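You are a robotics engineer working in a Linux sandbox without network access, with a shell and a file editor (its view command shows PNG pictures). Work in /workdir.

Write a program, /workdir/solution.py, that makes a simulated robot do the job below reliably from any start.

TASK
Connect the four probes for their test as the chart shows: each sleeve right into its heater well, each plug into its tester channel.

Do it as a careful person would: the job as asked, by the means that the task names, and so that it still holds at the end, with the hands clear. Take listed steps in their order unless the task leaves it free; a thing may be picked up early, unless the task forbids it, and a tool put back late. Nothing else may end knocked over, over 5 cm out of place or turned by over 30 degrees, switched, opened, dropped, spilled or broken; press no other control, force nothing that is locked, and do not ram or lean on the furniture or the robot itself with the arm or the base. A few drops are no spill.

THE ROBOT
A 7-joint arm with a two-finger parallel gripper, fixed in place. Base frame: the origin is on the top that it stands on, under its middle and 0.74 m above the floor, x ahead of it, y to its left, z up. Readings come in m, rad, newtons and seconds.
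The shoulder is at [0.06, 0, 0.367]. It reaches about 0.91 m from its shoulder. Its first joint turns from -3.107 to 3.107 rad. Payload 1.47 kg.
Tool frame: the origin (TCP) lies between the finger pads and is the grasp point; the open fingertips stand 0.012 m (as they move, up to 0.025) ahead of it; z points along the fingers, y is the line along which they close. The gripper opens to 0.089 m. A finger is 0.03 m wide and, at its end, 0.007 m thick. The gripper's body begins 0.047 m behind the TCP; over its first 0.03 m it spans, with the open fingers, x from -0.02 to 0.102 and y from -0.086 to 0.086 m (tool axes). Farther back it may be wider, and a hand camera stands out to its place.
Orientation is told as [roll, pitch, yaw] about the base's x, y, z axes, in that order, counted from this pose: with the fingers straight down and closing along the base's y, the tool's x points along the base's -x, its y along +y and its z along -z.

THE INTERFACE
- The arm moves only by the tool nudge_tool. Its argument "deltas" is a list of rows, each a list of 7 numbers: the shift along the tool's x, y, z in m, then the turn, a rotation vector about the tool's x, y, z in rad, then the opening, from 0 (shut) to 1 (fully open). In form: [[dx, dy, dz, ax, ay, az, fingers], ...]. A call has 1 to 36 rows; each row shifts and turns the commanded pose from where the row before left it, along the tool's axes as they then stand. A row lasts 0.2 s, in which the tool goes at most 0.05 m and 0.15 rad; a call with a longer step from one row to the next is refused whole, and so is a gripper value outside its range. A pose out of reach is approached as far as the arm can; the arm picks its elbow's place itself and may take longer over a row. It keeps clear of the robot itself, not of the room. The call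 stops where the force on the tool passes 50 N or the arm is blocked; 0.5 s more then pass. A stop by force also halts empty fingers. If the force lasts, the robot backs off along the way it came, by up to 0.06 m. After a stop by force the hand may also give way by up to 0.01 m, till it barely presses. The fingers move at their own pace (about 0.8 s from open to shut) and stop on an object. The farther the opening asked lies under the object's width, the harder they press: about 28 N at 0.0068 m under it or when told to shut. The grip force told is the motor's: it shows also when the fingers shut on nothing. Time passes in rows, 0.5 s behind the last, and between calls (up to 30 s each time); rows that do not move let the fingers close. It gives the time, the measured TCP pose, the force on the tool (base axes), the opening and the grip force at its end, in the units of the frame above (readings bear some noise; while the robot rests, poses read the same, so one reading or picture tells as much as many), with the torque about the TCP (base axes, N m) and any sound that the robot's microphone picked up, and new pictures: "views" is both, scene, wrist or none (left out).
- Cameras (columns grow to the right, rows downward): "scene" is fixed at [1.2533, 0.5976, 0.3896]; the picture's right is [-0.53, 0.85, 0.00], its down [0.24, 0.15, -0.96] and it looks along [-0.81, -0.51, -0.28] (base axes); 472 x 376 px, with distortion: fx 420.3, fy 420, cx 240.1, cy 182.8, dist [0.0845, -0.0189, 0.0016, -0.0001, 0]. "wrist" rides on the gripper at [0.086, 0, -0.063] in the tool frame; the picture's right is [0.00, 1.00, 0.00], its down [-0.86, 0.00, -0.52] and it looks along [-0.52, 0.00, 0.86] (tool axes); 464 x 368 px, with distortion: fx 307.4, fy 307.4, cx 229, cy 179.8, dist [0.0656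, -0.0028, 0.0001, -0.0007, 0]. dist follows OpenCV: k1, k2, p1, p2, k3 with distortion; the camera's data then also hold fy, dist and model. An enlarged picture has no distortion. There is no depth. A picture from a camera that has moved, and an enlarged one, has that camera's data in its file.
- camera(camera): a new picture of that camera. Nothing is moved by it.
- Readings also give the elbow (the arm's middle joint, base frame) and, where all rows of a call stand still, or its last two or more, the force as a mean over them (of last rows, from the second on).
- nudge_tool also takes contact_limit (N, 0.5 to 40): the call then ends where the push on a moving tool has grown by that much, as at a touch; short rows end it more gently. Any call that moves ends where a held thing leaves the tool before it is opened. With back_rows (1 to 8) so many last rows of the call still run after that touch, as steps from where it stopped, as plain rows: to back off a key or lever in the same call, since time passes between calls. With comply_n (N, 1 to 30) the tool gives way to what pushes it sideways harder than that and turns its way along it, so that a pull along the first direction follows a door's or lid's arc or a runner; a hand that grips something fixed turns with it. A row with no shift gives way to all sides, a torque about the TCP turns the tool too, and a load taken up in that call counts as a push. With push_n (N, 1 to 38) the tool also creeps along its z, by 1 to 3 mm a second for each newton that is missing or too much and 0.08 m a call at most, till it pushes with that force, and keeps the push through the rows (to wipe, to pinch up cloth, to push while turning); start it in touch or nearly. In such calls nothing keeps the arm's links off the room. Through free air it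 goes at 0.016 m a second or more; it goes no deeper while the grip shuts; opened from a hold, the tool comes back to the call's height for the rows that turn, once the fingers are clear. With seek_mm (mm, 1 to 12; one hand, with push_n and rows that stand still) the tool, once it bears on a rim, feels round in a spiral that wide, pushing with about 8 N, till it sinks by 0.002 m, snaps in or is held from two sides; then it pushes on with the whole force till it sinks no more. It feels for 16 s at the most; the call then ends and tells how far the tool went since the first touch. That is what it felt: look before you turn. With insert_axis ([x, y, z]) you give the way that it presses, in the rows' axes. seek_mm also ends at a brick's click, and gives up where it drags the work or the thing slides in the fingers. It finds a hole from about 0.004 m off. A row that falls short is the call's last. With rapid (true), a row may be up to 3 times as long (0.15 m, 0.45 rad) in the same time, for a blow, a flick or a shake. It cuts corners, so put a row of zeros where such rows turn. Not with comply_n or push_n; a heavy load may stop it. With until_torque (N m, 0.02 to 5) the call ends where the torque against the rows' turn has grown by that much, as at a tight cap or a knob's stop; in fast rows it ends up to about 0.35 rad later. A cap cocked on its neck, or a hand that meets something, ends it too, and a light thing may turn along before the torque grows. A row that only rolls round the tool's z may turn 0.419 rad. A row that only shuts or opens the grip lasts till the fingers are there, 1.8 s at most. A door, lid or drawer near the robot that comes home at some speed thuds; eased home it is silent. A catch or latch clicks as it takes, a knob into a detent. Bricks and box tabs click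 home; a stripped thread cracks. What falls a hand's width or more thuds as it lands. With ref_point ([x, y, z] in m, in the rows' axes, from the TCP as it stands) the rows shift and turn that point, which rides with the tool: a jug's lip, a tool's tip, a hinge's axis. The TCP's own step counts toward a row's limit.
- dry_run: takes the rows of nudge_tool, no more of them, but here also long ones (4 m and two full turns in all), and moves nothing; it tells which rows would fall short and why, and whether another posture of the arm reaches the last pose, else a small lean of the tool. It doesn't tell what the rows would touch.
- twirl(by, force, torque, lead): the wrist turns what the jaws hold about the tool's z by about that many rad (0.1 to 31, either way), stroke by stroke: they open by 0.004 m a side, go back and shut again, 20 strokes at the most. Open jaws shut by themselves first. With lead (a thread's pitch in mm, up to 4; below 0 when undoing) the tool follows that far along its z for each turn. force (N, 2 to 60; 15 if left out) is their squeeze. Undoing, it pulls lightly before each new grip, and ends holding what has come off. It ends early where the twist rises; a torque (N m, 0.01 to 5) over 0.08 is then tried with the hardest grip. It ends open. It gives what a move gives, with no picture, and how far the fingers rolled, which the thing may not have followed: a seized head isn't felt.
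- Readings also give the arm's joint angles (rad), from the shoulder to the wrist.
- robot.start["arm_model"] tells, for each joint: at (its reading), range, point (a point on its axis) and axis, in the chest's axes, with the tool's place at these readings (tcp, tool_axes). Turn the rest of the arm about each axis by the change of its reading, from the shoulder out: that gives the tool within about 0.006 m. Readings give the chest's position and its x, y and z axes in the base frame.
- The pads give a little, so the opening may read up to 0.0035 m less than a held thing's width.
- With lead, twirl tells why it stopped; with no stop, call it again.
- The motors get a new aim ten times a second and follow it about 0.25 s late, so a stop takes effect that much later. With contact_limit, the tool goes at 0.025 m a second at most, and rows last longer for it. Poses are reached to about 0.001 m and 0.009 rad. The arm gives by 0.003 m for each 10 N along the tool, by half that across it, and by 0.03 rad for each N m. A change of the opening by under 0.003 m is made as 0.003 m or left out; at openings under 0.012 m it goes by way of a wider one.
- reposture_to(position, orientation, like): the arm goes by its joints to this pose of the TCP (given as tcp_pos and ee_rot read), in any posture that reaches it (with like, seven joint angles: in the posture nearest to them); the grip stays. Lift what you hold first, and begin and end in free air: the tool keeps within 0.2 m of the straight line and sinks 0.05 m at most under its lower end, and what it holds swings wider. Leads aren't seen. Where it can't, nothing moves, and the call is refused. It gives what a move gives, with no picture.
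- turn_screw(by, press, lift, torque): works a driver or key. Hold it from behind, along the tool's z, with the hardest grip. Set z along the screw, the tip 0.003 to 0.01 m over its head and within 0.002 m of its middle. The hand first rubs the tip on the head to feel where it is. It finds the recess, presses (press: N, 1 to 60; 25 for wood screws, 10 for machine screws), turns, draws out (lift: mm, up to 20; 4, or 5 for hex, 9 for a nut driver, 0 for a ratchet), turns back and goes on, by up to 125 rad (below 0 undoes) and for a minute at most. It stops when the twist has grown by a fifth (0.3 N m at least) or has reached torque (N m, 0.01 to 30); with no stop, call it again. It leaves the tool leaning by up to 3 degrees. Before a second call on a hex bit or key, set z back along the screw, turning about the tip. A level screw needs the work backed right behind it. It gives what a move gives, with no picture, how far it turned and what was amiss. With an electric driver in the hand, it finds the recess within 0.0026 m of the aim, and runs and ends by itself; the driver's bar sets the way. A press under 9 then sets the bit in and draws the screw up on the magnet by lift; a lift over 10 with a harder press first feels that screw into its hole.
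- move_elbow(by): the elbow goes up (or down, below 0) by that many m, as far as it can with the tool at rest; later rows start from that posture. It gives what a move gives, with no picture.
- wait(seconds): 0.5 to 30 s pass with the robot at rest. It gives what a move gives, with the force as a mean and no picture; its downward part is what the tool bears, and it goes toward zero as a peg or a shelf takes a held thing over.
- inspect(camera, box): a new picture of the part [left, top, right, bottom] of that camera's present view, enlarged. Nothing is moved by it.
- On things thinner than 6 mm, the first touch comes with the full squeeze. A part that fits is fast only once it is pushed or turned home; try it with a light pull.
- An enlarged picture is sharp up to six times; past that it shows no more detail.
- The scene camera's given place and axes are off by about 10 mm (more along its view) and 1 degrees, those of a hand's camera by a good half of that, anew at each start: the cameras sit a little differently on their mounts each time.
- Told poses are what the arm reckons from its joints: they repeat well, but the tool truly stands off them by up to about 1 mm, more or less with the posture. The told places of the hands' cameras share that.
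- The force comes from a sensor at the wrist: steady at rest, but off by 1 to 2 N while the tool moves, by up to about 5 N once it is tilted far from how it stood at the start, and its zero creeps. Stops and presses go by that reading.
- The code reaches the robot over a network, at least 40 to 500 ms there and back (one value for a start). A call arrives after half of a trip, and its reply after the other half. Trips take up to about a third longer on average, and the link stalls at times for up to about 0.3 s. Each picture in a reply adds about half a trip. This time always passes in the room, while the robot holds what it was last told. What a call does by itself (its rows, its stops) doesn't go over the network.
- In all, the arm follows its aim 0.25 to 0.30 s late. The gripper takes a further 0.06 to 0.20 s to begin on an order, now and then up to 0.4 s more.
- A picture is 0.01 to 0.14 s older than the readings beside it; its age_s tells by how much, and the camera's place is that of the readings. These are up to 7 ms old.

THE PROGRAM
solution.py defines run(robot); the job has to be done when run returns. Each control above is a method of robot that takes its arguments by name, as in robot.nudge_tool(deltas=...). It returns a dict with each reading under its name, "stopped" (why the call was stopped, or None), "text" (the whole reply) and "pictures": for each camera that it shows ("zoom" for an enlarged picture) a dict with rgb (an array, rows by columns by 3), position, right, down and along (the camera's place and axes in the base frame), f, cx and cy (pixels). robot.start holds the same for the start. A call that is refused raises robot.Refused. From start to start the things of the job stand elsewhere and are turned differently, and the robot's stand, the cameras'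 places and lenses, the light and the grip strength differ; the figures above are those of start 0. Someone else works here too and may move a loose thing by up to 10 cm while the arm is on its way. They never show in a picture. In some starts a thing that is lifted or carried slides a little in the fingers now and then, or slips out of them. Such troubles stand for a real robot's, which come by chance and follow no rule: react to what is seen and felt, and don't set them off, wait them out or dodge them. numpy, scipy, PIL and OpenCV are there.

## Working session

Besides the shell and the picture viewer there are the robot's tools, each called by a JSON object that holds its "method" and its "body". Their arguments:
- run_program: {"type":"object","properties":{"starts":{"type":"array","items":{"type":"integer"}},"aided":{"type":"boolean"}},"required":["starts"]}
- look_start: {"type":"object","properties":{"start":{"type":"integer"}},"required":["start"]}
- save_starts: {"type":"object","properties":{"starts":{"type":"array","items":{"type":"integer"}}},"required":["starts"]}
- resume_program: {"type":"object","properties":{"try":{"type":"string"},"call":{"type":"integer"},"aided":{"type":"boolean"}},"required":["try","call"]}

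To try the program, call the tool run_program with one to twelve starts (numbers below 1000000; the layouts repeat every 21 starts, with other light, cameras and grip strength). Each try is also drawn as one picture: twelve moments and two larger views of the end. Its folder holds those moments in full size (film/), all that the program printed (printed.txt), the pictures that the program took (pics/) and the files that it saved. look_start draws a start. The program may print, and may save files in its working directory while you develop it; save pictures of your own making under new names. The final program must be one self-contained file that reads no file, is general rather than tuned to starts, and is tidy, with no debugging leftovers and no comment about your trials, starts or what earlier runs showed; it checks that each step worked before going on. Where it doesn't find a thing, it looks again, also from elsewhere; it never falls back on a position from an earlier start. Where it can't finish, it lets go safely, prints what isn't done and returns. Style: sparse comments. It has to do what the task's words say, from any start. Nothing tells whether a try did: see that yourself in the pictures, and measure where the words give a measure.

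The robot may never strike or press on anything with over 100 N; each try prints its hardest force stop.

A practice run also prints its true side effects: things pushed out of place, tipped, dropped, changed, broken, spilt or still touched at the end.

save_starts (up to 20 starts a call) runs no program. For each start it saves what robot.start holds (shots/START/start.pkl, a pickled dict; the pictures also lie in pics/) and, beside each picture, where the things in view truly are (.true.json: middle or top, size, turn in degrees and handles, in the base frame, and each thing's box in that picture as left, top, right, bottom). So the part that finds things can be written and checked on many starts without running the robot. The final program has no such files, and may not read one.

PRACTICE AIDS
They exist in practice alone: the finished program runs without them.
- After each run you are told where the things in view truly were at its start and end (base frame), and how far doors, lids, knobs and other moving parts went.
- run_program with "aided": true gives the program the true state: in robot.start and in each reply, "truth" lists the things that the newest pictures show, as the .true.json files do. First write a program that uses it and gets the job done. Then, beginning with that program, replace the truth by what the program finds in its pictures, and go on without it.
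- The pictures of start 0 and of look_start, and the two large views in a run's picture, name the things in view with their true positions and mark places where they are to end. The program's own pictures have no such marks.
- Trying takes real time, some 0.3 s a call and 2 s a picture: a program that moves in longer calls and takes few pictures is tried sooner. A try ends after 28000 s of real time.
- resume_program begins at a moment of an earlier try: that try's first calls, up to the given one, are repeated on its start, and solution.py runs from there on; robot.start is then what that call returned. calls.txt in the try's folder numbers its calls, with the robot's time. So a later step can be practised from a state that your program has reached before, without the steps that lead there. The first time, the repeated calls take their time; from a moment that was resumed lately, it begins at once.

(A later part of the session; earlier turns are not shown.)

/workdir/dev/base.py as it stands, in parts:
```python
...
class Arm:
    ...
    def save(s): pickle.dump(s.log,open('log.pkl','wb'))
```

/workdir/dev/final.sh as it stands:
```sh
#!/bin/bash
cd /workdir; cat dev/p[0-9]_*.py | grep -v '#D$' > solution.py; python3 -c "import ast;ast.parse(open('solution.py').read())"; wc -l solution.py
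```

```bash
cd /workdir && dev/final.sh && cp solution.py dev/final_v2.py && md5sum solution.py && diff dev/final_v1.py solution.py; grep -n "say(\|tag(\|trace(\|open(\|pickle\|#D" solution.py; python3 -m pyflakes solution.py 2>&1 | head
```

```text
1445 solution.py
5b16800e06cb4082b3b66dff14dc5cb0  solution.py
309d308
< 
371,372c370,372
<     for i, j in tree.query_pairs(3 * HOLE_PITCH * 1.09):
<         if np.linalg.norm(points[j] - points[i]) < 3 * HOLE_PITCH * 0.91:
---
>     for i, j in tree.query_pairs(3 * HOLE_PITCH * 1.25):
>         stretch = np.linalg.norm(points[j] - points[i]) / (3 * HOLE_PITCH)
>         if stretch < 0.78:
379,380c379,380
<         along = points[j] - points[i]
<         box = Box(points[row].mean(0), np.arctan2(along[1], along[0]) + np.pi / 2)
---
>         along, sightline = points[j] - points[i], points[row].mean(0) - view.pos
>         box = Box(view.pos + sightline / stretch, np.arctan2(along[1], along[0]) + np.pi / 2)
387c387,388
<         if flaw > 0.5 or holes.max() > 0.8 * np.median(grey) or (tint < 1.6 and body.mean() < 1.1 * grey.mean()):
---
>         kind, fits = ("sleeve", body.mean() < 0.9 * grey.mean()) if tint > 1.25 else ("plug", body.mean() > grey.mean())
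>         if flaw > 0.5 or holes.max() > 0.8 * np.median(grey) or not fits:
389d389
<         kind = "sleeve" if tint > 1.6 else "plug"
834,835c834,836
<         face = box.corners((-0.08, 0, HOLE_Z - 0.01), (0.08, 0, HOLE_Z + 0.045))
<         for aside, lean, distance in ((0, 25, 0.26), (-35, 10, 0.24), (0, -5, 0.3), (35, 10, 0.24), (0, 10, 0.18),
---
>         face = box.corners((-0.08, 0, box.middle[2] - 0.01), (0.08, 0, box.middle[2] + 0.045))
>         target = raised(box.middle, HOLE_Z)
>         for aside, lean, distance in ((0, 25, 0.26), (-35, 10, 0.24), (0, -5, 0.3), (35, 10, 0.24), (0, 10, 0.19),
837c838
<             view = self.look_at(box.middle, box.heading + deg(aside), deg(lean), distance, 0.0, face, 6)
---
>             view = self.look_at(target, box.heading + deg(aside), deg(lean), distance, 0.0, face, 6)
842c843
<                 agreed = [row for row in rows if np.linalg.norm(row[1].middle - middle) < 0.015]
---
>                 agreed = [row for row in rows if np.linalg.norm(row[1].middle - middle) < 0.022]
python3.13: No module named pyflakes
```

{"method": "run_program", "body": {"starts": [431012,431013,431014,431015,431016,431017,431018,431019,431020,431021,431022]}}

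```text
start 431012: the program ran to its end; ended at 763 s after 505 calls; force stops 0; side effects: none; picture: runs/039_start431012/film.png
truly, at the start (base frame, m): red probe lead middle [0.481, 0.258, 0.004]; red probe sleeve middle [0.707, 0.252, 0.008], turned 74.0 degrees; red jack plug middle [0.265, 0.265, 0.007], turned 102.0 degrees; blue probe lead middle [0.456, 0.363, 0.003]; blue probe sleeve middle [0.682, 0.348, 0.007], turned -4.0 degrees; blue jack plug middle [0.24, 0.378, 0.007], turned -178.0 degrees; green probe lead middle [0.37, 0.157, 0.003]; green probe sleeve middle [0.588, 0.215, 0.007], turned 18.0 degrees; yellow probe lead middle [0.571, 0.269, 0.003]; yellow probe sleeve middle [0.789, 0.211, 0.007], turned -26.0 degrees; yellow jack plug middle [0.36, 0.323, 0.007], turned 170.0 degrees; test chart middle [0.449, -0.151, 0.173], turned -180.0 degrees
truly, at the end (base frame, m): red probe lead middle [0.48, 0.198, 0.029]; red probe sleeve middle [0.63, 0.104, 0.045], turned 81.0 degrees; red jack plug middle [0.33, 0.113, 0.045], turned 65.0 degrees; blue probe lead middle [0.503, 0.224, 0.023]; blue probe sleeve middle [0.59, 0.104, 0.045], turned 38.0 degrees; blue jack plug middle [0.41, 0.113, 0.045], turned 83.0 degrees; green probe lead middle [0.421, 0.208, 0.021]; green probe sleeve middle [0.55, 0.104, 0.045], turned 147.0 degrees; green jack plug middle [0.29, 0.113, 0.045], turned 92.0 degrees; yellow probe lead middle [0.443, 0.223, 0.021]; yellow probe sleeve middle [0.51, 0.104, 0.045], turned 72.0 degrees; yellow jack plug middle [0.37, 0.113, 0.045], turned 117.0 degrees; test chart middle [0.449, -0.151, 0.173], turned -180.0 degrees
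truly, parts that move: flat sample box right back ear turns from 90 (shut) to 0 (open) degrees: 0 at the start, 0 to 0 on the way, 0 at the end; flat sample box right side turns from 90 (shut) to 0 (open) degrees: 0 at the start, 0 to 0 on the way, 0 at the end; flat sample box right lid wing turns from 90 (shut) to 0 (open) degrees: 0 at the start, 0 to 0 on the way, 0 at the end; flat sample box right front ear turns from 90 (shut) to 0 (open) degrees: -0 at the start, -0 to -0 on the way, -0 at the end
All four probes are connected as the chart shows.

start 431013: the program ran to its end; ended at 820 s after 479 calls; force stops 0; side effects: none; picture: runs/039_start431013/film.png
truly, at the start (base frame, m): red probe lead middle [0.432, 0.127, 0.003]; red probe sleeve middle [0.652, 0.179, 0.007], turned 27.0 degrees; red jack plug middle [0.221, 0.079, 0.007], turned 173.0 degrees; blue probe lead middle [0.44, 0.253, 0.003]; blue probe sleeve middle [0.664, 0.286, 0.007], turned 9.0 degrees; blue jack plug middle [0.226, 0.221, 0.007], turned -166.0 degrees; green probe lead middle [0.55, 0.085, 0.004]; green probe sleeve middle [0.773, 0.104, 0.007], turned 45.0 degrees; green jack plug middle [0.336, 0.065, 0.007], turned 95.0 degrees; yellow probe lead middle [0.51, 0.087, 0.003]; yellow probe sleeve middle [0.734, 0.062, 0.007], turned -5.0 degrees; yellow jack plug middle [0.296, 0.116, 0.007], turned 174.0 degrees
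truly, at the end (base frame, m): red probe lead middle [0.527, 0.096, 0.025]; red probe sleeve middle [0.68, 0.004, 0.045], turned 6.0 degrees; red jack plug middle [0.38, 0.013, 0.045], turned 77.0 degrees; blue probe lead middle [0.554, 0.124, 0.023]; blue probe sleeve middle [0.64, 0.004, 0.045], turned 34.0 degrees; blue jack plug middle [0.46, 0.013, 0.045], turned 93.0 degrees; green probe lead middle [0.484, 0.102, 0.023]; green probe sleeve middle [0.6, 0.004, 0.045], turned 172.0 degrees; green jack plug middle [0.34, 0.013, 0.045], turned 121.0 degrees; yellow probe lead middle [0.488, 0.125, 0.021]; yellow probe sleeve middle [0.56, 0.004, 0.045], turned 82.0 degrees; yellow jack plug middle [0.42, 0.013, 0.045], turned 128.0 degrees; test chart middle [0.55, -0.239, 0.173], turned -178.0 degrees
truly, parts that move: flat sample box right back ear turns from 90 (shut) to 0 (open) degrees: 0 at the start, 0 to 0 on the way, 0 at the end; flat sample box right side turns from 90 (shut) to 0 (open) degrees: 0 at the start, 0 to 0 on the way, 0 at the end; flat sample box right front ear turns from 90 (shut) to 0 (open) degrees: -0 at the start, -0 to -0 on the way, -0 at the end
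All four probes are connected as the chart shows.

start 431014: the program ran to its end; ended at 671 s after 459 calls; force stops 0; side effects: none; picture: runs/039_start431014/film.png
truly, at the start (base frame, m): red probe lead middle [0.458, 0.217, 0.003]; red probe sleeve middle [0.684, 0.215, 0.007], turned 14.0 degrees; red jack plug middle [0.241, 0.224, 0.007], turned 151.0 degrees; blue probe lead middle [0.48, 0.274, 0.003]; blue probe sleeve middle [0.706, 0.283, 0.007], turned 3.0 degrees; blue jack plug middle [0.263, 0.264, 0.007], turned -172.0 degrees; green probe lead middle [0.611, 0.116, 0.003]; green probe sleeve middle [0.835, 0.086, 0.007], turned -4.0 degrees; green jack plug middle [0.396, 0.146, 0.007], turned 169.0 degrees; yellow probe lead middle [0.572, 0.191, 0.003]; yellow probe sleeve middle [0.797, 0.205, 0.007], turned 12.0 degrees; yellow jack plug middle [0.354, 0.189, 0.007], turned 146.0 degrees; test chart middle [0.48, -0.187, 0.173], turned 177.0 degrees
truly, at the end (base frame, m): red probe lead middle [0.58, 0.149, 0.032]; red probe sleeve middle [0.73, 0.054, 0.045], turned 170.0 degrees; red jack plug middle [0.43, 0.063, 0.045], turned 94.0 degrees; blue probe lead middle [0.603, 0.174, 0.025]; blue probe sleeve middle [0.69, 0.054, 0.045], turned 65.0 degrees; blue jack plug middle [0.51, 0.063, 0.045], turned 83.0 degrees; green probe lead middle [0.521, 0.158, 0.021]; green probe sleeve middle [0.65, 0.054, 0.045], turned 162.0 degrees; green jack plug middle [0.39, 0.063, 0.045], turned 114.0 degrees; yellow probe lead middle [0.54, 0.175, 0.02]; yellow probe sleeve middle [0.61, 0.054, 0.045], turned 157.0 degrees; yellow jack plug middle [0.47, 0.063, 0.045], turned 85.0 degrees; test chart middle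 [0.48, -0.187, 0.173], turned 177.0 degrees
truly, parts that move: flat sample box right side turns from 90 (shut) to 0 (open) degrees: 0 at the start, 0 to 0 on the way, 0 at the end; flat sample box right front ear turns from 90 (shut) to 0 (open) degrees: -0 at the start, -0 to -0 on the way, -0 at the end; flat sample box right back ear turns from 90 (shut) to 0 (open) degrees: 0 at the start, 0 to 0 on the way, 0 at the end
All four probes are connected as the chart shows.

start 431015: the program ran to its end; ended at 798 s after 570 calls; force stops 0; side effects: none; picture: runs/039_start431015/film.png
truly, at the start (base frame, m): red probe lead middle [0.378, -0.021, 0.003]; red probe sleeve middle [0.604, -0.021, 0.007], turned 12.0 degrees; red jack plug middle [0.161, -0.019, 0.007], turned 154.0 degrees; blue probe lead middle [0.432, 0.226, 0.003]; blue probe sleeve middle [0.657, 0.211, 0.007], turned -3.0 degrees; blue jack plug middle [0.215, 0.24, 0.007], turned -178.0 degrees; green probe lead middle [0.434, 0.085, 0.003]; green probe sleeve middle [0.657, 0.059, 0.007], turned -4.0 degrees; green jack plug middle [0.222, 0.13, 0.007], turned 160.0 degrees; yellow probe lead middle [0.503, 0.122, 0.004]; yellow probe sleeve middle [0.725, 0.167, 0.007], turned 10.0 degrees; yellow jack plug middle [0.296, 0.06, 0.007], turned -158.0 degrees; test chart middle [0.545, -0.293, 0.173], turned 179.0 degrees
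truly, at the end (base frame, m): red probe lead middle [0.536, 0.045, 0.025]; red probe sleeve middle [0.68, -0.046, 0.045], turned 138.0 degrees; red jack plug middle [0.38, -0.037, 0.045], turned 126.0 degrees; blue probe lead middle [0.553, 0.074, 0.023]; blue probe sleeve middle [0.64, -0.046, 0.045], turned 122.0 degrees; blue jack plug middle [0.46, -0.037, 0.045], turned -143.0 degrees; green probe lead middle [0.471, 0.061, 0.027]; green probe sleeve middle [0.6, -0.046, 0.045], turned 120.0 degrees; green jack plug middle [0.34, -0.037, 0.045], turned 101.0 degrees; yellow probe lead middle [0.488, 0.074, 0.02]; yellow probe sleeve middle [0.56, -0.046, 0.045], turned 26.0 degrees; yellow jack plug middle [0.42, -0.037, 0.045], turned 29.0 degrees; test chart middle [0.545, -0.293, 0.173], turned 179.0 degrees
All four probes are connected as the chart shows.

start 431016: the program ran to its end; ended at 831 s after 589 calls; force stops 0; side effects: none; picture: runs/039_start431016/film.png
truly, at the start (base frame, m): red probe lead middle [0.386, 0.198, 0.003]; red probe sleeve middle [0.612, 0.188, 0.007], turned 9.0 degrees; red jack plug middle [0.17, 0.205, 0.007], turned 145.0 degrees; blue probe lead middle [0.485, 0.429, 0.003]; blue probe sleeve middle [0.711, 0.432, 0.007], turned 1.0 degrees; blue jack plug middle [0.268, 0.427, 0.007], turned -174.0 degrees; green probe lead middle [0.603, 0.22, 0.003]; green probe sleeve middle [0.827, 0.255, 0.007], turned 22.0 degrees; green jack plug middle [0.389, 0.184, 0.007], turned -168.0 degrees; yellow probe lead middle [0.484, 0.353, 0.003]; yellow probe sleeve middle [0.709, 0.379, 0.007], turned 0.0 degrees; yellow jack plug middle [0.269, 0.327, 0.007], turned -168.0 degrees;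 test chart middle [0.463, -0.123, 0.173], turned -179.0 degrees
truly, at the end (base frame, m): red probe lead middle [0.527, 0.245, 0.021]; red probe sleeve middle [0.68, 0.154, 0.045], turned 78.0 degrees; red jack plug middle [0.38, 0.163, 0.045], turned 67.0 degrees; blue probe lead middle [0.554, 0.273, 0.022]; blue probe sleeve middle [0.64, 0.154, 0.045], turned 38.0 degrees; blue jack plug middle [0.46, 0.163, 0.045], turned 53.0 degrees; green probe lead middle [0.478, 0.251, 0.022]; green probe sleeve middle [0.6, 0.154, 0.045], turned 106.0 degrees; green jack plug middle [0.34, 0.163, 0.045], turned 73.0 degrees; yellow probe lead middle [0.489, 0.275, 0.021]; yellow probe sleeve middle [0.56, 0.154, 0.045], turned 86.0 degrees; yellow jack plug middle [0.42, 0.163, 0.045], turned 91.0 degrees; test chart middle [0.463, -0.123, 0.173], turned -179.0 degrees
truly, parts that move: flat sample box right side turns from 90 (shut) to 0 (open) degrees: 0 at the start, 0 to 0 on the way, 0 at the end; flat sample box right back ear turns from 90 (shut) to 0 (open) degrees: 0 at the start, 0 to 0 on the way, 0 at the end; flat sample box right front ear turns from 90 (shut) to 0 (open) degrees: -0 at the start, -0 to -0 on the way, -0 at the end
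All four probes are connected as the chart shows.

start 431017: the program ran to its end; ended at 1067 s after 534 calls; force stops 0; side effects: none; picture: runs/039_start431017/film.png
truly, at the start (base frame, m): red probe lead middle [0.619, 0.1, 0.003]; red probe sleeve middle [0.837, 0.16, 0.007], turned 24.0 degrees; red jack plug middle [0.41, 0.052, 0.007], turned 166.0 degrees; blue probe lead middle [0.598, 0.144, 0.004]; blue probe sleeve middle [0.819, 0.101, 0.006], turned -13.0 degrees; blue jack plug middle [0.383, 0.171, 0.007], turned 162.0 degrees; green probe lead middle [0.511, 0.126, 0.006]; green probe sleeve middle [0.715, 0.219, 0.009], turned 15.0 degrees; green jack plug middle [0.304, 0.061, 0.007], turned 170.0 degrees; yellow probe lead middle [0.469, 0.211, 0.003]; yellow probe sleeve middle [0.693, 0.181, 0.007], turned 143.0 degrees; yellow jack plug middle [0.254, 0.238, 0.007], turned 179.0 degrees; test chart middle [0.533, -0.272, 0.173], turned 179.0 degrees
truly, at the end (base frame, m): red probe lead middle [0.529, 0.097, 0.026]; red probe sleeve middle [0.68, 0.004, 0.045], turned 10.0 degrees; red jack plug middle [0.38, 0.013, 0.045], turned 101.0 degrees; blue probe lead middle [0.564, 0.119, 0.023]; blue probe sleeve middle [0.64, 0.004, 0.045], turned 8.0 degrees; blue jack plug middle [0.46, 0.013, 0.045], turned -180.0 degrees; green probe lead middle [0.455, 0.104, 0.031]; green probe sleeve middle [0.6, 0.004, 0.045], turned 0.0 degrees; green jack plug middle [0.34, 0.013, 0.045], turned 180.0 degrees; yellow probe lead middle [0.491, 0.127, 0.028]; yellow probe sleeve middle [0.56, 0.004, 0.045], turned 108.0 degrees; yellow jack plug middle [0.42, 0.013, 0.045], turned -34.0 degrees; test chart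 middle [0.533, -0.272, 0.173], turned 179.0 degrees
truly, parts that move: flat sample box right side turns from 90 (shut) to 0 (open) degrees: 0 at the start, 0 to 0 on the way, 0 at the end; flat sample box right front ear turns from 90 (shut) to 0 (open) degrees: -0 at the start, -0 to -0 on the way, -0 at the end
All four probes are connected as the chart shows.

start 431018: the program ran to its end; ended at 727 s after 488 calls; force stops 0; side effects: none; picture: runs/039_start431018/film.png
truly, at the start (base frame, m): red probe lead middle [0.471, 0.094, 0.003]; red probe sleeve middle [0.697, 0.11, 0.007], turned 14.0 degrees; red jack plug middle [0.256, 0.068, 0.007], turned 160.0 degrees; blue probe lead middle [0.438, 0.19, 0.003]; blue probe sleeve middle [0.66, 0.235, 0.007], turned 12.0 degrees; blue jack plug middle [0.225, 0.147, 0.007], turned -165.0 degrees; green probe lead middle [0.633, 0.053, 0.003]; green probe sleeve middle [0.858, 0.068, 0.007], turned 7.0 degrees; green jack plug middle [0.416, 0.039, 0.007], turned -179.0 degrees; yellow probe lead middle [0.582, 0.131, 0.003]; yellow probe sleeve middle [0.807, 0.105, 0.007], turned -13.0 degrees; yellow jack plug middle [0.366, 0.155, 0.007], turned 179.0 degrees; test chart middle [0.6, -0.305, 0.173], turned -175.0 degrees
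truly, at the end (base frame, m): red probe lead middle [0.578, 0.049, 0.028]; red probe sleeve middle [0.73, -0.046, 0.045], turned 107.0 degrees; red jack plug middle [0.43, -0.037, 0.045], turned 66.0 degrees; blue probe lead middle [0.603, 0.074, 0.024]; blue probe sleeve middle [0.69, -0.046, 0.045], turned 56.0 degrees; blue jack plug middle [0.51, -0.037, 0.045], turned 52.0 degrees; green probe lead middle [0.522, 0.058, 0.021]; green probe sleeve middle [0.65, -0.046, 0.045], turned 160.0 degrees; green jack plug middle [0.39, -0.037, 0.045], turned 112.0 degrees; yellow probe lead middle [0.535, 0.063, 0.027]; yellow probe sleeve middle [0.61, -0.046, 0.045], turned 141.0 degrees; yellow jack plug middle [0.47, -0.037, 0.045], turned 93.0 degrees; test chart middle [0.6, -0.305, 0.173], turned -175.0 degrees
All four probes are connected as the chart shows.

start 431019: the program ran to its end; ended at 1025 s after 601 calls; force stops 0; side effects: none; picture: runs/039_start431019/film.png
truly, at the start (base frame, m): red probe lead middle [0.608, 0.207, 0.003]; red probe sleeve middle [0.831, 0.165, 0.007], turned 2.0 degrees; red jack plug middle [0.395, 0.247, 0.007], turned 113.0 degrees; blue probe lead middle [0.597, 0.338, 0.003]; blue probe sleeve middle [0.823, 0.338, 0.007], turned 0.0 degrees; blue jack plug middle [0.38, 0.339, 0.007], turned -175.0 degrees; green probe lead middle [0.45, 0.212, 0.003]; green probe sleeve middle [0.676, 0.204, 0.006], turned -1.0 degrees; green jack plug middle [0.234, 0.224, 0.007], turned 140.0 degrees; yellow probe lead middle [0.473, 0.32, 0.003]; yellow probe sleeve middle [0.698, 0.33, 0.007], turned -4.0 degrees; yellow jack plug middle [0.256, 0.308, 0.007], turned -171.0 degrees
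truly, at the end (base frame, m): red probe lead middle [0.583, 0.197, 0.026]; red probe sleeve middle [0.73, 0.104, 0.045], turned 37.0 degrees; red jack plug middle [0.43, 0.113, 0.045], turned 84.0 degrees; blue probe lead middle [0.604, 0.224, 0.022]; blue probe sleeve middle [0.69, 0.104, 0.045], turned 83.0 degrees; blue jack plug middle [0.51, 0.113, 0.045], turned 111.0 degrees; green probe lead middle [0.519, 0.208, 0.021]; green probe sleeve middle [0.65, 0.104, 0.045], turned 74.0 degrees; green jack plug middle [0.39, 0.113, 0.045], turned 64.0 degrees; yellow probe lead middle [0.539, 0.225, 0.021]; yellow probe sleeve middle [0.61, 0.104, 0.045], turned 65.0 degrees; yellow jack plug middle [0.47, 0.113, 0.045], turned 95.0 degrees; test chart middle [0.439, -0.148, 0.173], turned 179.0 degrees
truly, parts that move: flat sample box right side turns from 90 (shut) to 0 (open) degrees: 0 at the start, 0 to 0 on the way, 0 at the end; flat sample box right back ear turns from 90 (shut) to 0 (open) degrees: 0 at the start, 0 to 0 on the way, 0 at the end
All four probes are connected as the chart shows.

start 431020: the program ran to its end; ended at 784 s after 498 calls; force stops 0; side effects: none; picture: runs/039_start431020/film.png
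truly, at the start (base frame, m): red probe lead middle [0.361, 0.154, 0.003]; red probe sleeve middle [0.576, 0.123, 0.007], turned 4.0 degrees; red jack plug middle [0.153, 0.182, 0.007], turned 147.0 degrees; blue probe lead middle [0.397, 0.248, 0.003]; blue probe sleeve middle [0.623, 0.228, 0.007], turned -5.0 degrees; blue jack plug middle [0.181, 0.268, 0.007], turned -180.0 degrees; green probe lead middle [0.516, 0.187, 0.005]; green probe sleeve middle [0.735, 0.145, 0.007], turned -31.0 degrees; green jack plug middle [0.31, 0.178, 0.009], turned -105.0 degrees; yellow probe lead middle [0.42, 0.161, 0.004]; yellow probe sleeve middle [0.645, 0.175, 0.007], turned -123.0 degrees; yellow jack plug middle [0.205, 0.138, 0.007], turned -119.0 degrees
truly, at the end (base frame, m): red probe lead middle [0.479, 0.144, 0.024]; red probe sleeve middle [0.63, 0.054, 0.045], turned 81.0 degrees; red jack plug middle [0.33, 0.063, 0.045], turned 66.0 degrees; blue probe lead middle [0.503, 0.173, 0.022]; blue probe sleeve middle [0.59, 0.054, 0.045], turned 117.0 degrees; blue jack plug middle [0.41, 0.063, 0.045], turned 83.0 degrees; green probe lead middle [0.421, 0.159, 0.024]; green probe sleeve middle [0.55, 0.054, 0.045], turned 127.0 degrees; green jack plug middle [0.29, 0.063, 0.045], turned 101.0 degrees; yellow probe lead middle [0.429, 0.161, 0.022]; yellow probe sleeve middle [0.51, 0.054, 0.045], turned 52.0 degrees; yellow jack plug middle [0.37, 0.063, 0.045], turned 82.0 degrees; test chart middle [0.367, -0.191, 0.173], turned 173.0 degrees
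All four probes are connected as the chart shows.

start 431021: the program ran to its end; ended at 699 s after 476 calls; force stops 0; side effects: none; picture: runs/039_start431021/film.png
truly, at the start (base frame, m): red probe lead middle [0.494, 0.076, 0.003]; red probe sleeve middle [0.714, 0.126, 0.007], turned 25.0 degrees; red jack plug middle [0.282, 0.029, 0.007], turned 167.0 degrees; blue probe lead middle [0.524, 0.204, 0.003]; blue probe sleeve middle [0.748, 0.177, 0.007], turned 6.0 degrees; blue jack plug middle [0.308, 0.229, 0.007], turned 179.0 degrees; green probe lead middle [0.67, 0.018, 0.003]; green probe sleeve middle [0.893, -0.014, 0.007], turned -5.0 degrees; green jack plug middle [0.455, 0.049, 0.007], turned 169.0 degrees; yellow probe lead middle [0.638, 0.168, 0.003]; yellow probe sleeve middle [0.864, 0.159, 0.007], turned -9.0 degrees; yellow jack plug middle [0.421, 0.175, 0.007], turned -176.0 degrees; test chart middle [0.583, -0.299, 0.173], turned 173.0 degrees
truly, at the end (base frame, m): red probe lead middle [0.631, 0.048, 0.028]; red probe sleeve middle [0.78, -0.046, 0.045], turned 176.0 degrees; red jack plug middle [0.48, -0.037, 0.045], turned 107.0 degrees; blue probe lead middle [0.653, 0.074, 0.023]; blue probe sleeve middle [0.74, -0.046, 0.045], turned 127.0 degrees; blue jack plug middle [0.56, -0.037, 0.045], turned 94.0 degrees; green probe lead middle [0.571, 0.058, 0.021]; green probe sleeve middle [0.7, -0.046, 0.045], turned 85.0 degrees; green jack plug middle [0.44, -0.037, 0.045], turned 122.0 degrees; yellow probe lead middle [0.589, 0.075, 0.021]; yellow probe sleeve middle [0.66, -0.046, 0.045], turned 79.0 degrees; yellow jack plug middle [0.52, -0.037, 0.045], turned 94.0 degrees;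 test chart middle [0.583, -0.299, 0.173], turned 173.0 degrees
All four probes are connected as the chart shows.

start 431022: the program ran to its end; ended at 802 s after 443 calls; force stops 0; side effects: none; picture: runs/039_start431022/film.png
truly, at the start (base frame, m): red probe lead middle [0.56, 0.196, 0.004]; red probe sleeve middle [0.777, 0.134, 0.007], turned 23.0 degrees; red jack plug middle [0.352, 0.257, 0.007], turned 163.0 degrees; blue probe lead middle [0.508, 0.377, 0.003]; blue probe sleeve middle [0.734, 0.383, 0.007], turned 2.0 degrees; blue jack plug middle [0.291, 0.372, 0.007], turned -173.0 degrees; green probe lead middle [0.395, 0.214, 0.003]; green probe sleeve middle [0.619, 0.222, 0.007], turned 4.0 degrees; green jack plug middle [0.179, 0.204, 0.007], turned -172.0 degrees; yellow probe lead middle [0.551, 0.267, 0.003]; yellow probe sleeve middle [0.774, 0.232, 0.007], turned -16.0 degrees; yellow jack plug middle [0.336, 0.3, 0.007], turned 177.0 degrees
truly, at the end (base frame, m): red probe lead middle [0.48, 0.197, 0.025]; red probe sleeve middle [0.63, 0.104, 0.045], turned 40.0 degrees; red jack plug middle [0.33, 0.113, 0.045], turned 76.0 degrees; blue probe lead middle [0.504, 0.224, 0.022]; blue probe sleeve middle [0.59, 0.104, 0.045], turned 43.0 degrees; blue jack plug middle [0.41, 0.113, 0.045], turned 88.0 degrees; green probe lead middle [0.421, 0.208, 0.021]; green probe sleeve middle [0.55, 0.104, 0.045], turned 79.0 degrees; green jack plug middle [0.29, 0.113, 0.045], turned 56.0 degrees; yellow probe lead middle [0.439, 0.225, 0.021]; yellow probe sleeve middle [0.51, 0.104, 0.045], turned 45.0 degrees; yellow jack plug middle [0.37, 0.113, 0.045], turned 92.0 degrees; test chart middle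 [0.369, -0.151, 0.173], turned -176.0 degrees
truly, parts that move: flat sample box right back ear turns from 90 (shut) to 0 (open) degrees: 0 at the start, 0 to 0 on the way, 0 at the end; flat sample box right side turns from 90 (shut) to 0 (open) degrees: 0 at the start, 0 to 0 on the way, 0 at the end
All four probes are connected as the chart shows.
```

{"method": "run_program", "body": {"starts": [431023,431024,431025,431026,431027,431028,431029,431030,431031,431032]}}

```text
start 431023: the program ran to its end; ended at 938 s after 611 calls; force stops 0; side effects: none; picture: runs/040_start431023/film.png
truly, at the start (base frame, m): red probe lead middle [0.651, 0.093, 0.003]; red probe sleeve middle [0.874, 0.056, 0.007], turned 1.0 degrees; red jack plug middle [0.436, 0.119, 0.007], turned 144.0 degrees; blue probe lead middle [0.453, 0.232, 0.003]; blue probe sleeve middle [0.674, 0.279, 0.007], turned 12.0 degrees; blue jack plug middle [0.241, 0.188, 0.007], turned -163.0 degrees; green probe lead middle [0.467, 0.151, 0.003]; green probe sleeve middle [0.692, 0.175, 0.007], turned 8.0 degrees; green jack plug middle [0.253, 0.119, 0.007], turned -172.0 degrees; yellow probe lead middle [0.55, 0.083, 0.003]; yellow probe sleeve middle [0.772, 0.041, 0.007], turned -18.0 degrees; yellow jack plug middle [0.336, 0.119, 0.007], turned 171.0 degrees; test chart middle [0.572, -0.254, 0.173], turned -178.0 degrees
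truly, at the end (base frame, m): red probe lead middle [0.579, 0.095, 0.025]; red probe sleeve middle [0.73, 0.004, 0.045], turned -138.0 degrees; red jack plug middle [0.43, 0.013, 0.045], turned 131.0 degrees; blue probe lead middle [0.603, 0.124, 0.023]; blue probe sleeve middle [0.69, 0.004, 0.045], turned 135.0 degrees; blue jack plug middle [0.51, 0.013, 0.045], turned 59.0 degrees; green probe lead middle [0.522, 0.11, 0.026]; green probe sleeve middle [0.65, 0.004, 0.045], turned 151.0 degrees; green jack plug middle [0.39, 0.013, 0.045], turned 34.0 degrees; yellow probe lead middle [0.556, 0.107, 0.023]; yellow probe sleeve middle [0.61, 0.004, 0.045], turned 0.0 degrees; yellow jack plug middle [0.47, 0.013, 0.045], turned 180.0 degrees; test chart middle [0.572, -0.254, 0.173], turned -178.0 degrees
All four probes are connected as the chart shows.

start 431024: the program ran to its end; ended at 1185 s after 690 calls; force stops 0; side effects: none; picture: runs/040_start431024/film.png
truly, at the start (base frame, m): red probe lead middle [0.416, 0.191, 0.004]; red probe sleeve middle [0.638, 0.161, 0.007], turned -28.0 degrees; red jack plug middle [0.204, 0.228, 0.007], turned -168.0 degrees; blue probe lead middle [0.501, 0.359, 0.003]; blue probe sleeve middle [0.726, 0.345, 0.007], turned -3.0 degrees; blue jack plug middle [0.284, 0.373, 0.007], turned -178.0 degrees; green probe lead middle [0.427, 0.192, 0.003]; green probe sleeve middle [0.65, 0.204, 0.007], turned 7.0 degrees; green jack plug middle [0.213, 0.161, 0.007], turned -170.0 degrees; yellow probe lead middle [0.535, 0.292, 0.003]; yellow probe sleeve middle [0.757, 0.248, 0.007], turned -18.0 degrees; yellow jack plug middle [0.322, 0.332, 0.007], turned 175.0 degrees; test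 chart middle [0.434, -0.136, 0.173], turned 179.0 degrees
truly, at the end (base frame, m): red probe lead middle [0.531, 0.195, 0.023]; red jack plug middle [0.38, 0.113, 0.045], turned 31.0 degrees; blue probe lead middle [0.548, 0.225, 0.023]; blue jack plug middle [0.46, 0.113, 0.045], turned 160.0 degrees; green probe lead middle [0.475, 0.212, 0.035]; green probe sleeve middle [0.6, 0.104, 0.045], turned 0.0 degrees; green jack plug middle [0.34, 0.113, 0.045], turned 180.0 degrees; yellow probe lead middle [0.486, 0.223, 0.023]; yellow probe sleeve middle [0.56, 0.104, 0.045], turned 154.0 degrees; yellow jack plug middle [0.42, 0.113, 0.045], turned 143.0 degrees; test chart middle [0.434, -0.136, 0.173], turned 179.0 degrees
truly, parts that move: flat sample box right side turns from 90 (shut) to 0 (open) degrees: 0 at the start, 0 to 0 on the way, 0 at the end; flat sample box right front ear turns from 90 (shut) to 0 (open) degrees: -0 at the start, -0 to -0 on the way, -0 at the end; flat sample box right back ear turns from 90 (shut) to 0 (open) degrees: 0 at the start, 0 to 0 on the way, 0 at the end
All four probes are connected as the chart shows.

start 431025: the program ran to its end; ended at 887 s after 578 calls; force stops 0; side effects: none; picture: runs/040_start431025/film.png
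truly, at the start (base frame, m): red probe lead middle [0.436, 0.138, 0.003]; red probe sleeve middle [0.655, 0.08, 0.007], turned 163.0 degrees; red jack plug middle [0.227, 0.193, 0.007], turned 141.0 degrees; blue probe lead middle [0.434, 0.207, 0.003]; blue probe sleeve middle [0.659, 0.183, 0.007], turned -6.0 degrees; blue jack plug middle [0.218, 0.23, 0.007], turned 179.0 degrees; green probe lead middle [0.576, 0.043, 0.003]; green probe sleeve middle [0.8, 0.012, 0.007], turned -2.0 degrees; green jack plug middle [0.361, 0.073, 0.007], turned 163.0 degrees; yellow probe lead middle [0.643, 0.079, 0.003]; yellow probe sleeve middle [0.862, 0.127, 0.007], turned 10.0 degrees; yellow jack plug middle [0.43, 0.039, 0.007], turned -171.0 degrees
truly, at the end (base frame, m): red probe lead middle [0.526, 0.1, 0.027]; red probe sleeve middle [0.68, 0.004, 0.045], turned 0.0 degrees; red jack plug middle [0.38, 0.013, 0.045], turned 179.0 degrees; blue probe lead middle [0.553, 0.123, 0.023]; blue probe sleeve middle [0.64, 0.004, 0.045], turned 75.0 degrees; blue jack plug middle [0.46, 0.013, 0.045], turned 91.0 degrees; green probe lead middle [0.472, 0.103, 0.024]; green probe sleeve middle [0.6, 0.004, 0.045], turned 0.0 degrees; green jack plug middle [0.34, 0.013, 0.045], turned 180.0 degrees; yellow probe lead middle [0.492, 0.111, 0.022]; yellow probe sleeve middle [0.56, 0.004, 0.045], turned 172.0 degrees; yellow jack plug middle [0.42, 0.013, 0.045], turned 46.0 degrees; test chart middle [0.579, -0.251, 0.173], turned 174.0 degrees
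truly, parts that move: flat sample box right back ear turns from 90 (shut) to 0 (open) degrees: 0 at the start, 0 to 0 on the way, 0 at the end; flat sample box right side turns from 90 (shut) to 0 (open) degrees: 0 at the start, 0 to 0 on the way, 0 at the end
All four probes are connected as the chart shows.

start 431026: the program ran to its end; ended at 845 s after 555 calls; force stops 0; side effects: none; picture: runs/040_start431026/film.png
truly, at the start (base frame, m): red probe lead middle [0.438, 0.286, 0.003]; red probe sleeve middle [0.664, 0.264, 0.007], turned 6.0 degrees; red jack plug middle [0.223, 0.308, 0.007], turned 148.0 degrees; blue probe lead middle [0.544, 0.354, 0.003]; blue probe sleeve middle [0.77, 0.349, 0.007], turned -1.0 degrees; blue jack plug middle [0.327, 0.359, 0.007], turned -176.0 degrees; green probe lead middle [0.509, 0.161, 0.003]; green probe sleeve middle [0.734, 0.14, 0.007], turned -2.0 degrees; green jack plug middle [0.293, 0.182, 0.007], turned 172.0 degrees; yellow probe lead middle [0.638, 0.227, 0.003]; yellow probe sleeve middle [0.858, 0.177, 0.007], turned -20.0 degrees; yellow jack plug middle [0.426, 0.274, 0.007], turned 173.0 degrees; test chart middle [0.487, -0.161, 0.173], turned -179.0 degrees
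truly, at the end (base frame, m): red probe lead middle [0.58, 0.199, 0.031]; red probe sleeve middle [0.73, 0.104, 0.045], turned 125.0 degrees; red jack plug middle [0.43, 0.113, 0.045], turned 82.0 degrees; blue probe lead middle [0.603, 0.223, 0.024]; blue probe sleeve middle [0.69, 0.104, 0.045], turned 72.0 degrees; blue jack plug middle [0.51, 0.113, 0.045], turned 58.0 degrees; green probe lead middle [0.521, 0.208, 0.021]; green probe sleeve middle [0.65, 0.104, 0.045], turned 136.0 degrees; green jack plug middle [0.39, 0.113, 0.045], turned 98.0 degrees; yellow probe lead middle [0.539, 0.224, 0.02]; yellow probe sleeve middle [0.61, 0.104, 0.045], turned 80.0 degrees; yellow jack plug middle [0.47, 0.113, 0.045], turned 73.0 degrees; test chart middle [0.487, -0.161, 0.173], turned -179.0 degrees
All four probes are connected as the chart shows.

start 431027: the program ran to its end; ended at 662 s after 434 calls; force stops 0; side effects: none; picture: runs/040_start431027/film.png
truly, at the start (base frame, m): red probe lead middle [0.386, 0.229, 0.003]; red probe sleeve middle [0.609, 0.195, 0.007], turned 4.0 degrees; red jack plug middle [0.172, 0.268, 0.007], turned 142.0 degrees; blue probe lead middle [0.409, 0.319, 0.003]; blue probe sleeve middle [0.635, 0.325, 0.007], turned 2.0 degrees; blue jack plug middle [0.192, 0.314, 0.007], turned -173.0 degrees; green probe lead middle [0.461, 0.181, 0.003]; green probe sleeve middle [0.687, 0.177, 0.007], turned 13.0 degrees; green jack plug middle [0.244, 0.186, 0.007], turned 177.0 degrees; yellow probe lead middle [0.616, 0.24, 0.003]; yellow probe sleeve middle [0.841, 0.235, 0.007], turned -8.0 degrees; yellow jack plug middle [0.399, 0.243, 0.007], turned -174.0 degrees
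truly, at the end (base frame, m): red probe lead middle [0.531, 0.148, 0.028]; red probe sleeve middle [0.68, 0.054, 0.045], turned 34.0 degrees; red jack plug middle [0.38, 0.063, 0.045], turned 120.0 degrees; blue probe lead middle [0.553, 0.174, 0.023]; blue probe sleeve middle [0.64, 0.054, 0.045], turned 18.0 degrees; blue jack plug middle [0.46, 0.063, 0.045], turned 105.0 degrees; green probe lead middle [0.471, 0.158, 0.021]; green probe sleeve middle [0.6, 0.054, 0.045], turned 94.0 degrees; green jack plug middle [0.34, 0.063, 0.045], turned 84.0 degrees; yellow probe lead middle [0.489, 0.175, 0.021]; yellow probe sleeve middle [0.56, 0.054, 0.045], turned 65.0 degrees; yellow jack plug middle [0.42, 0.063, 0.045], turned 61.0 degrees; test chart middle [0.429, -0.185, 0.173], turned -178.0 degrees
truly, parts that move: flat sample box right front ear turns from 90 (shut) to 0 (open) degrees: -0 at the start, -0 to -0 on the way, -0 at the end; flat sample box right side turns from 90 (shut) to 0 (open) degrees: 0 at the start, 0 to 0 on the way, 0 at the end; flat sample box right back ear turns from 90 (shut) to 0 (open) degrees: 0 at the start, 0 to 0 on the way, 0 at the end
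All four probes are connected as the chart shows.

start 431028: the program ran to its end; ended at 808 s after 504 calls; force stops 0; side effects: none; picture: runs/040_start431028/film.png
truly, at the start (base frame, m): red probe lead middle [0.622, 0.204, 0.003]; red probe sleeve middle [0.848, 0.219, 0.007], turned 14.0 degrees; red jack plug middle [0.406, 0.185, 0.007], turned 155.0 degrees; blue probe lead middle [0.484, 0.252, 0.003]; blue probe sleeve middle [0.708, 0.287, 0.007], turned 9.0 degrees; blue jack plug middle [0.27, 0.218, 0.007], turned -166.0 degrees; green probe lead middle [0.612, 0.107, 0.003]; green probe sleeve middle [0.838, 0.111, 0.007], turned 4.0 degrees; green jack plug middle [0.395, 0.103, 0.007], turned 178.0 degrees; yellow probe lead middle [0.476, 0.211, 0.003]; yellow probe sleeve middle [0.698, 0.246, 0.007], turned 0.0 degrees; yellow jack plug middle [0.265, 0.166, 0.007], turned -162.0 degrees; test chart middle [0.512, -0.195, 0.173], turned 174.0 degrees
truly, at the end (base frame, m): red probe lead middle [0.576, 0.149, 0.032]; red probe sleeve middle [0.73, 0.054, 0.045], turned 132.0 degrees; red jack plug middle [0.43, 0.063, 0.045], turned 69.0 degrees; blue probe lead middle [0.606, 0.172, 0.022]; blue probe sleeve middle [0.69, 0.054, 0.045], turned 156.0 degrees; blue jack plug middle [0.51, 0.063, 0.045], turned 83.0 degrees; green probe lead middle [0.522, 0.158, 0.021]; green probe sleeve middle [0.65, 0.054, 0.045], turned 117.0 degrees; green jack plug middle [0.39, 0.063, 0.045], turned 116.0 degrees; yellow probe lead middle [0.531, 0.162, 0.03]; yellow probe sleeve middle [0.61, 0.054, 0.045], turned 94.0 degrees; yellow jack plug middle [0.47, 0.063, 0.045], turned 131.0 degrees; test chart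 middle [0.512, -0.195, 0.173], turned 174.0 degrees
All four probes are connected as the chart shows.

start 431029: the program ran to its end; ended at 881 s after 566 calls; force stops 0; side effects: none; picture: runs/040_start431029/film.png
truly, at the start (base frame, m): red probe lead middle [0.542, 0.177, 0.004]; red probe sleeve middle [0.758, 0.215, 0.007], turned -15.0 degrees; red jack plug middle [0.345, 0.096, 0.007], turned -101.0 degrees; blue probe lead middle [0.431, 0.212, 0.003]; blue probe sleeve middle [0.656, 0.233, 0.007], turned 5.0 degrees; blue jack plug middle [0.215, 0.193, 0.007], turned -171.0 degrees; green probe lead middle [0.436, 0.122, 0.004]; green probe sleeve middle [0.661, 0.118, 0.007], turned -45.0 degrees; green jack plug middle [0.22, 0.135, 0.007], turned -129.0 degrees; yellow probe lead middle [0.608, 0.165, 0.003]; yellow probe sleeve middle [0.832, 0.15, 0.007], turned -11.0 degrees; yellow jack plug middle [0.392, 0.181, 0.007], turned 179.0 degrees
truly, at the end (base frame, m): red probe lead middle [0.581, 0.144, 0.025]; red probe sleeve middle [0.73, 0.054, 0.045], turned 0.0 degrees; red jack plug middle [0.43, 0.063, 0.045], turned 180.0 degrees; blue probe lead middle [0.603, 0.174, 0.023]; blue probe sleeve middle [0.69, 0.054, 0.045], turned 107.0 degrees; blue jack plug middle [0.51, 0.063, 0.045], turned 106.0 degrees; green probe lead middle [0.521, 0.158, 0.021]; green probe sleeve middle [0.65, 0.054, 0.045], turned 60.0 degrees; green jack plug middle [0.39, 0.063, 0.045], turned 140.0 degrees; yellow probe lead middle [0.541, 0.175, 0.022]; yellow probe sleeve middle [0.61, 0.054, 0.045], turned 100.0 degrees; yellow jack plug middle [0.47, 0.063, 0.045], turned 82.0 degrees; test chart middle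 [0.491, -0.212, 0.173], turned 177.0 degrees
All four probes are connected as the chart shows.

start 431030: the program ran to its end; ended at 757 s after 536 calls; force stops 0; side effects: none; picture: runs/040_start431030/film.png
truly, at the start (base frame, m): red probe lead middle [0.515, 0.057, 0.004]; red probe sleeve middle [0.734, 0.098, 0.007], turned 44.0 degrees; red jack plug middle [0.335, -0.052, 0.007], turned 179.0 degrees; blue probe lead middle [0.454, 0.191, 0.003]; blue probe sleeve middle [0.676, 0.152, 0.006], turned -17.0 degrees; blue jack plug middle [0.238, 0.206, 0.007], turned -124.0 degrees; green probe lead middle [0.436, 0.024, 0.003]; green probe sleeve middle [0.66, 0.037, 0.007], turned 6.0 degrees; green jack plug middle [0.219, 0.015, 0.007], turned 178.0 degrees; yellow probe lead middle [0.56, 0.169, 0.003]; yellow probe sleeve middle [0.783, 0.202, 0.007], turned 1.0 degrees; yellow jack plug middle [0.346, 0.132, 0.007], turned -174.0 degrees; test chart middle [0.628, -0.309, 0.173], turned 180.0 degrees
truly, at the end (base frame, m): red probe lead middle [0.58, 0.048, 0.028]; red probe sleeve middle [0.73, -0.046, 0.045], turned 91.0 degrees; red jack plug middle [0.43, -0.037, 0.045], turned 95.0 degrees; blue probe lead middle [0.601, 0.073, 0.022]; blue probe sleeve middle [0.69, -0.046, 0.045], turned 154.0 degrees; blue jack plug middle [0.51, -0.037, 0.045], turned 63.0 degrees; green probe lead middle [0.521, 0.058, 0.021]; green probe sleeve middle [0.65, -0.046, 0.045], turned 92.0 degrees; green jack plug middle [0.39, -0.037, 0.045], turned 113.0 degrees; yellow probe lead middle [0.539, 0.075, 0.022]; yellow probe sleeve middle [0.61, -0.046, 0.045], turned 95.0 degrees; yellow jack plug middle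 [0.47, -0.037, 0.045], turned 106.0 degrees; test chart middle [0.628, -0.309, 0.173], turned 180.0 degrees
All four probes are connected as the chart shows.

start 431031: the program ran to its end; ended at 681 s after 460 calls; force stops 0; side effects: none; picture: runs/040_start431031/film.png
truly, at the start (base frame, m): red probe lead middle [0.435, 0.191, 0.003]; red probe sleeve middle [0.659, 0.216, 0.006], turned 14.0 degrees; red jack plug middle [0.219, 0.176, 0.007], turned 167.0 degrees; blue probe lead middle [0.388, 0.312, 0.003]; blue probe sleeve middle [0.614, 0.294, 0.007], turned -4.0 degrees; blue jack plug middle [0.172, 0.329, 0.007], turned -179.0 degrees; green probe lead middle [0.559, 0.187, 0.004]; green probe sleeve middle [0.782, 0.207, 0.007], turned 49.0 degrees; green jack plug middle [0.344, 0.165, 0.007], turned 88.0 degrees; yellow probe lead middle [0.581, 0.134, 0.003]; yellow probe sleeve middle [0.806, 0.153, 0.007], turned -2.0 degrees; yellow jack plug middle [0.365, 0.113, 0.007], turned -169.0 degrees; test chart middle [0.575, -0.191, 0.173], turned -179.0 degrees
truly, at the end (base frame, m): red probe lead middle [0.528, 0.147, 0.026]; red probe sleeve middle [0.68, 0.054, 0.045], turned 54.0 degrees; red jack plug middle [0.38, 0.063, 0.045], turned 77.0 degrees; blue probe lead middle [0.553, 0.174, 0.023]; blue probe sleeve middle [0.64, 0.054, 0.045], turned 155.0 degrees; blue jack plug middle [0.46, 0.063, 0.045], turned 153.0 degrees; green probe lead middle [0.476, 0.151, 0.024]; green probe sleeve middle [0.6, 0.054, 0.045], turned 11.0 degrees; green jack plug middle [0.34, 0.063, 0.045], turned 149.0 degrees; yellow probe lead middle [0.489, 0.175, 0.021]; yellow probe sleeve middle [0.56, 0.054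, 0.045], turned 157.0 degrees; yellow jack plug middle [0.42, 0.063, 0.045], turned 55.0 degrees; test chart middle [0.575, -0.191, 0.173], turned -179.0 degrees
All four probes are connected as the chart shows.

start 431032: the program ran to its end; ended at 686 s after 456 calls; force stops 0; side effects: none; picture: runs/040_start431032/film.png
truly, at the start (base frame, m): red probe lead middle [0.548, 0.128, 0.003]; red probe sleeve middle [0.772, 0.096, 0.007], turned 4.0 degrees; red jack plug middle [0.333, 0.16, 0.007], turned 146.0 degrees; blue probe lead middle [0.349, 0.266, 0.003]; blue probe sleeve middle [0.574, 0.289, 0.007], turned 6.0 degrees; blue jack plug middle [0.133, 0.243, 0.007], turned -169.0 degrees; green probe lead middle [0.367, 0.104, 0.003]; green probe sleeve middle [0.588, 0.057, 0.007], turned -9.0 degrees; green jack plug middle [0.155, 0.151, 0.007], turned 165.0 degrees; yellow probe lead middle [0.443, 0.2, 0.003]; yellow probe sleeve middle [0.668, 0.225, 0.007], turned 0.0 degrees; yellow jack plug middle [0.228, 0.174, 0.007], turned -168.0 degrees
truly, at the end (base frame, m): red probe lead middle [0.481, 0.098, 0.028]; red probe sleeve middle [0.63, 0.004, 0.045], turned 95.0 degrees; red jack plug middle [0.33, 0.013, 0.045], turned 75.0 degrees; blue probe lead middle [0.503, 0.124, 0.024]; blue probe sleeve middle [0.59, 0.004, 0.045], turned 107.0 degrees; blue jack plug middle [0.41, 0.013, 0.045], turned 118.0 degrees; green probe lead middle [0.421, 0.108, 0.021]; green probe sleeve middle [0.55, 0.004, 0.045], turned 97.0 degrees; green jack plug middle [0.29, 0.013, 0.045], turned 68.0 degrees; yellow probe lead middle [0.439, 0.125, 0.022]; yellow probe sleeve middle [0.51, 0.004, 0.045], turned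 134.0 degrees; yellow jack plug middle [0.37, 0.013, 0.045], turned 58.0 degrees; test chart middle [0.464, -0.257, 0.173], turned 175.0 degrees
All four probes are connected as the chart shows.
```

View /workdir/runs/039_start431017/film.png

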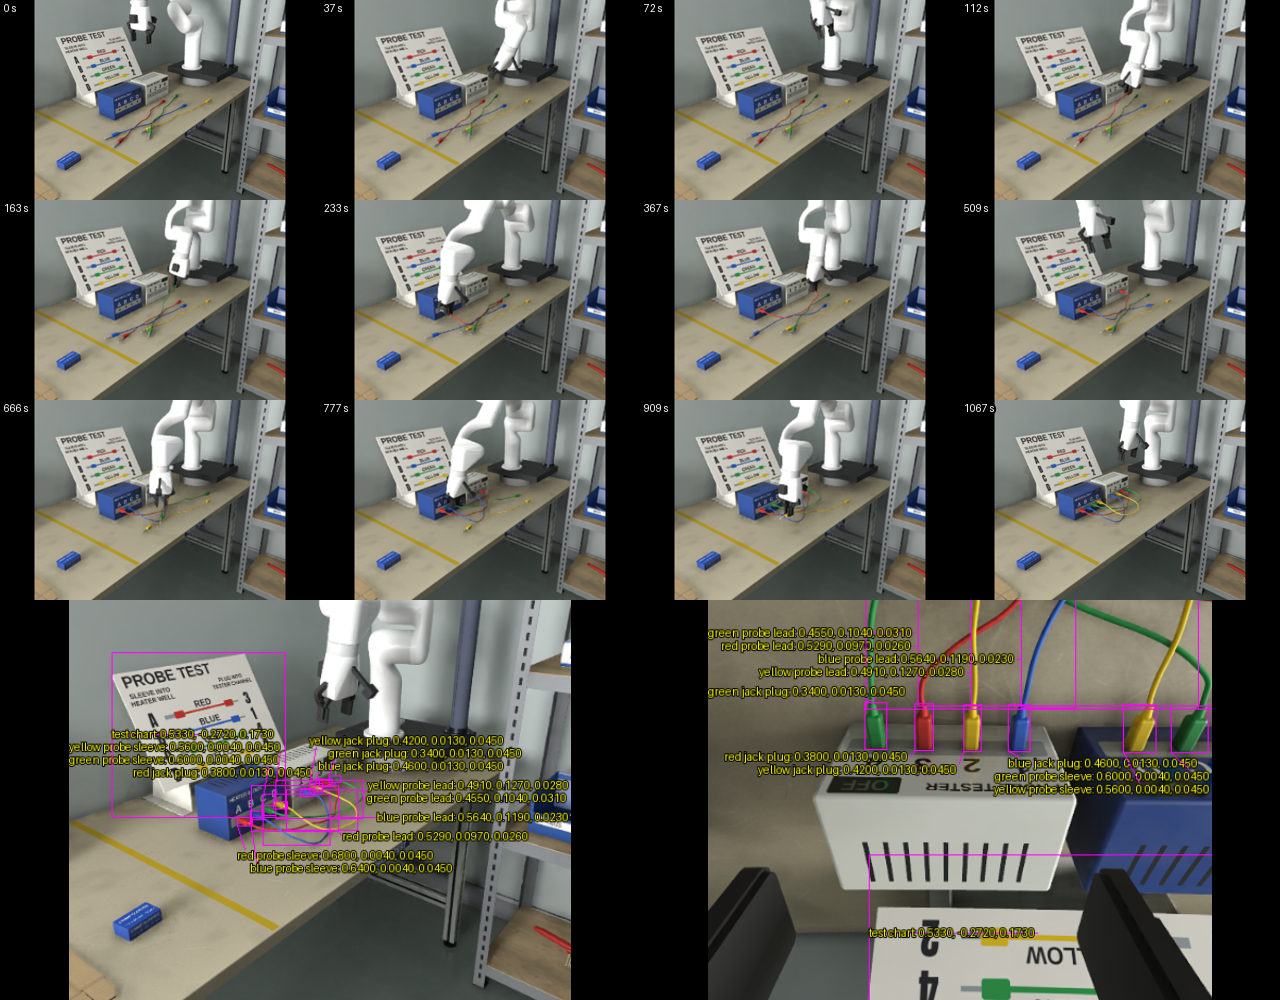

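```bash
cd /workdir && md5sum solution.py dev/final_v2.py && python3 -c "
from PIL import Image
import glob
fs=sorted(glob.glob('runs/040_start431024/pics/*.png'))[-4:]
W=Image.new('RGB',(696*2,552*2))
for i,f in enumerate(fs):
    W.paste(Image.open(f).convert('RGB').resize((696,552)),(696*(i%2),552*(i//2))); print(f)
W.save('/tmp/m.png')
"
```

```text
5b16800e06cb4082b3b66dff14dc5cb0  solution.py
5b16800e06cb4082b3b66dff14dc5cb0  dev/final_v2.py
runs/040_start431024/pics/714_zoom.png
runs/040_start431024/pics/743_zoom.png
runs/040_start431024/pics/746_zoom.png
runs/040_start431024/pics/749_zoom.png
```

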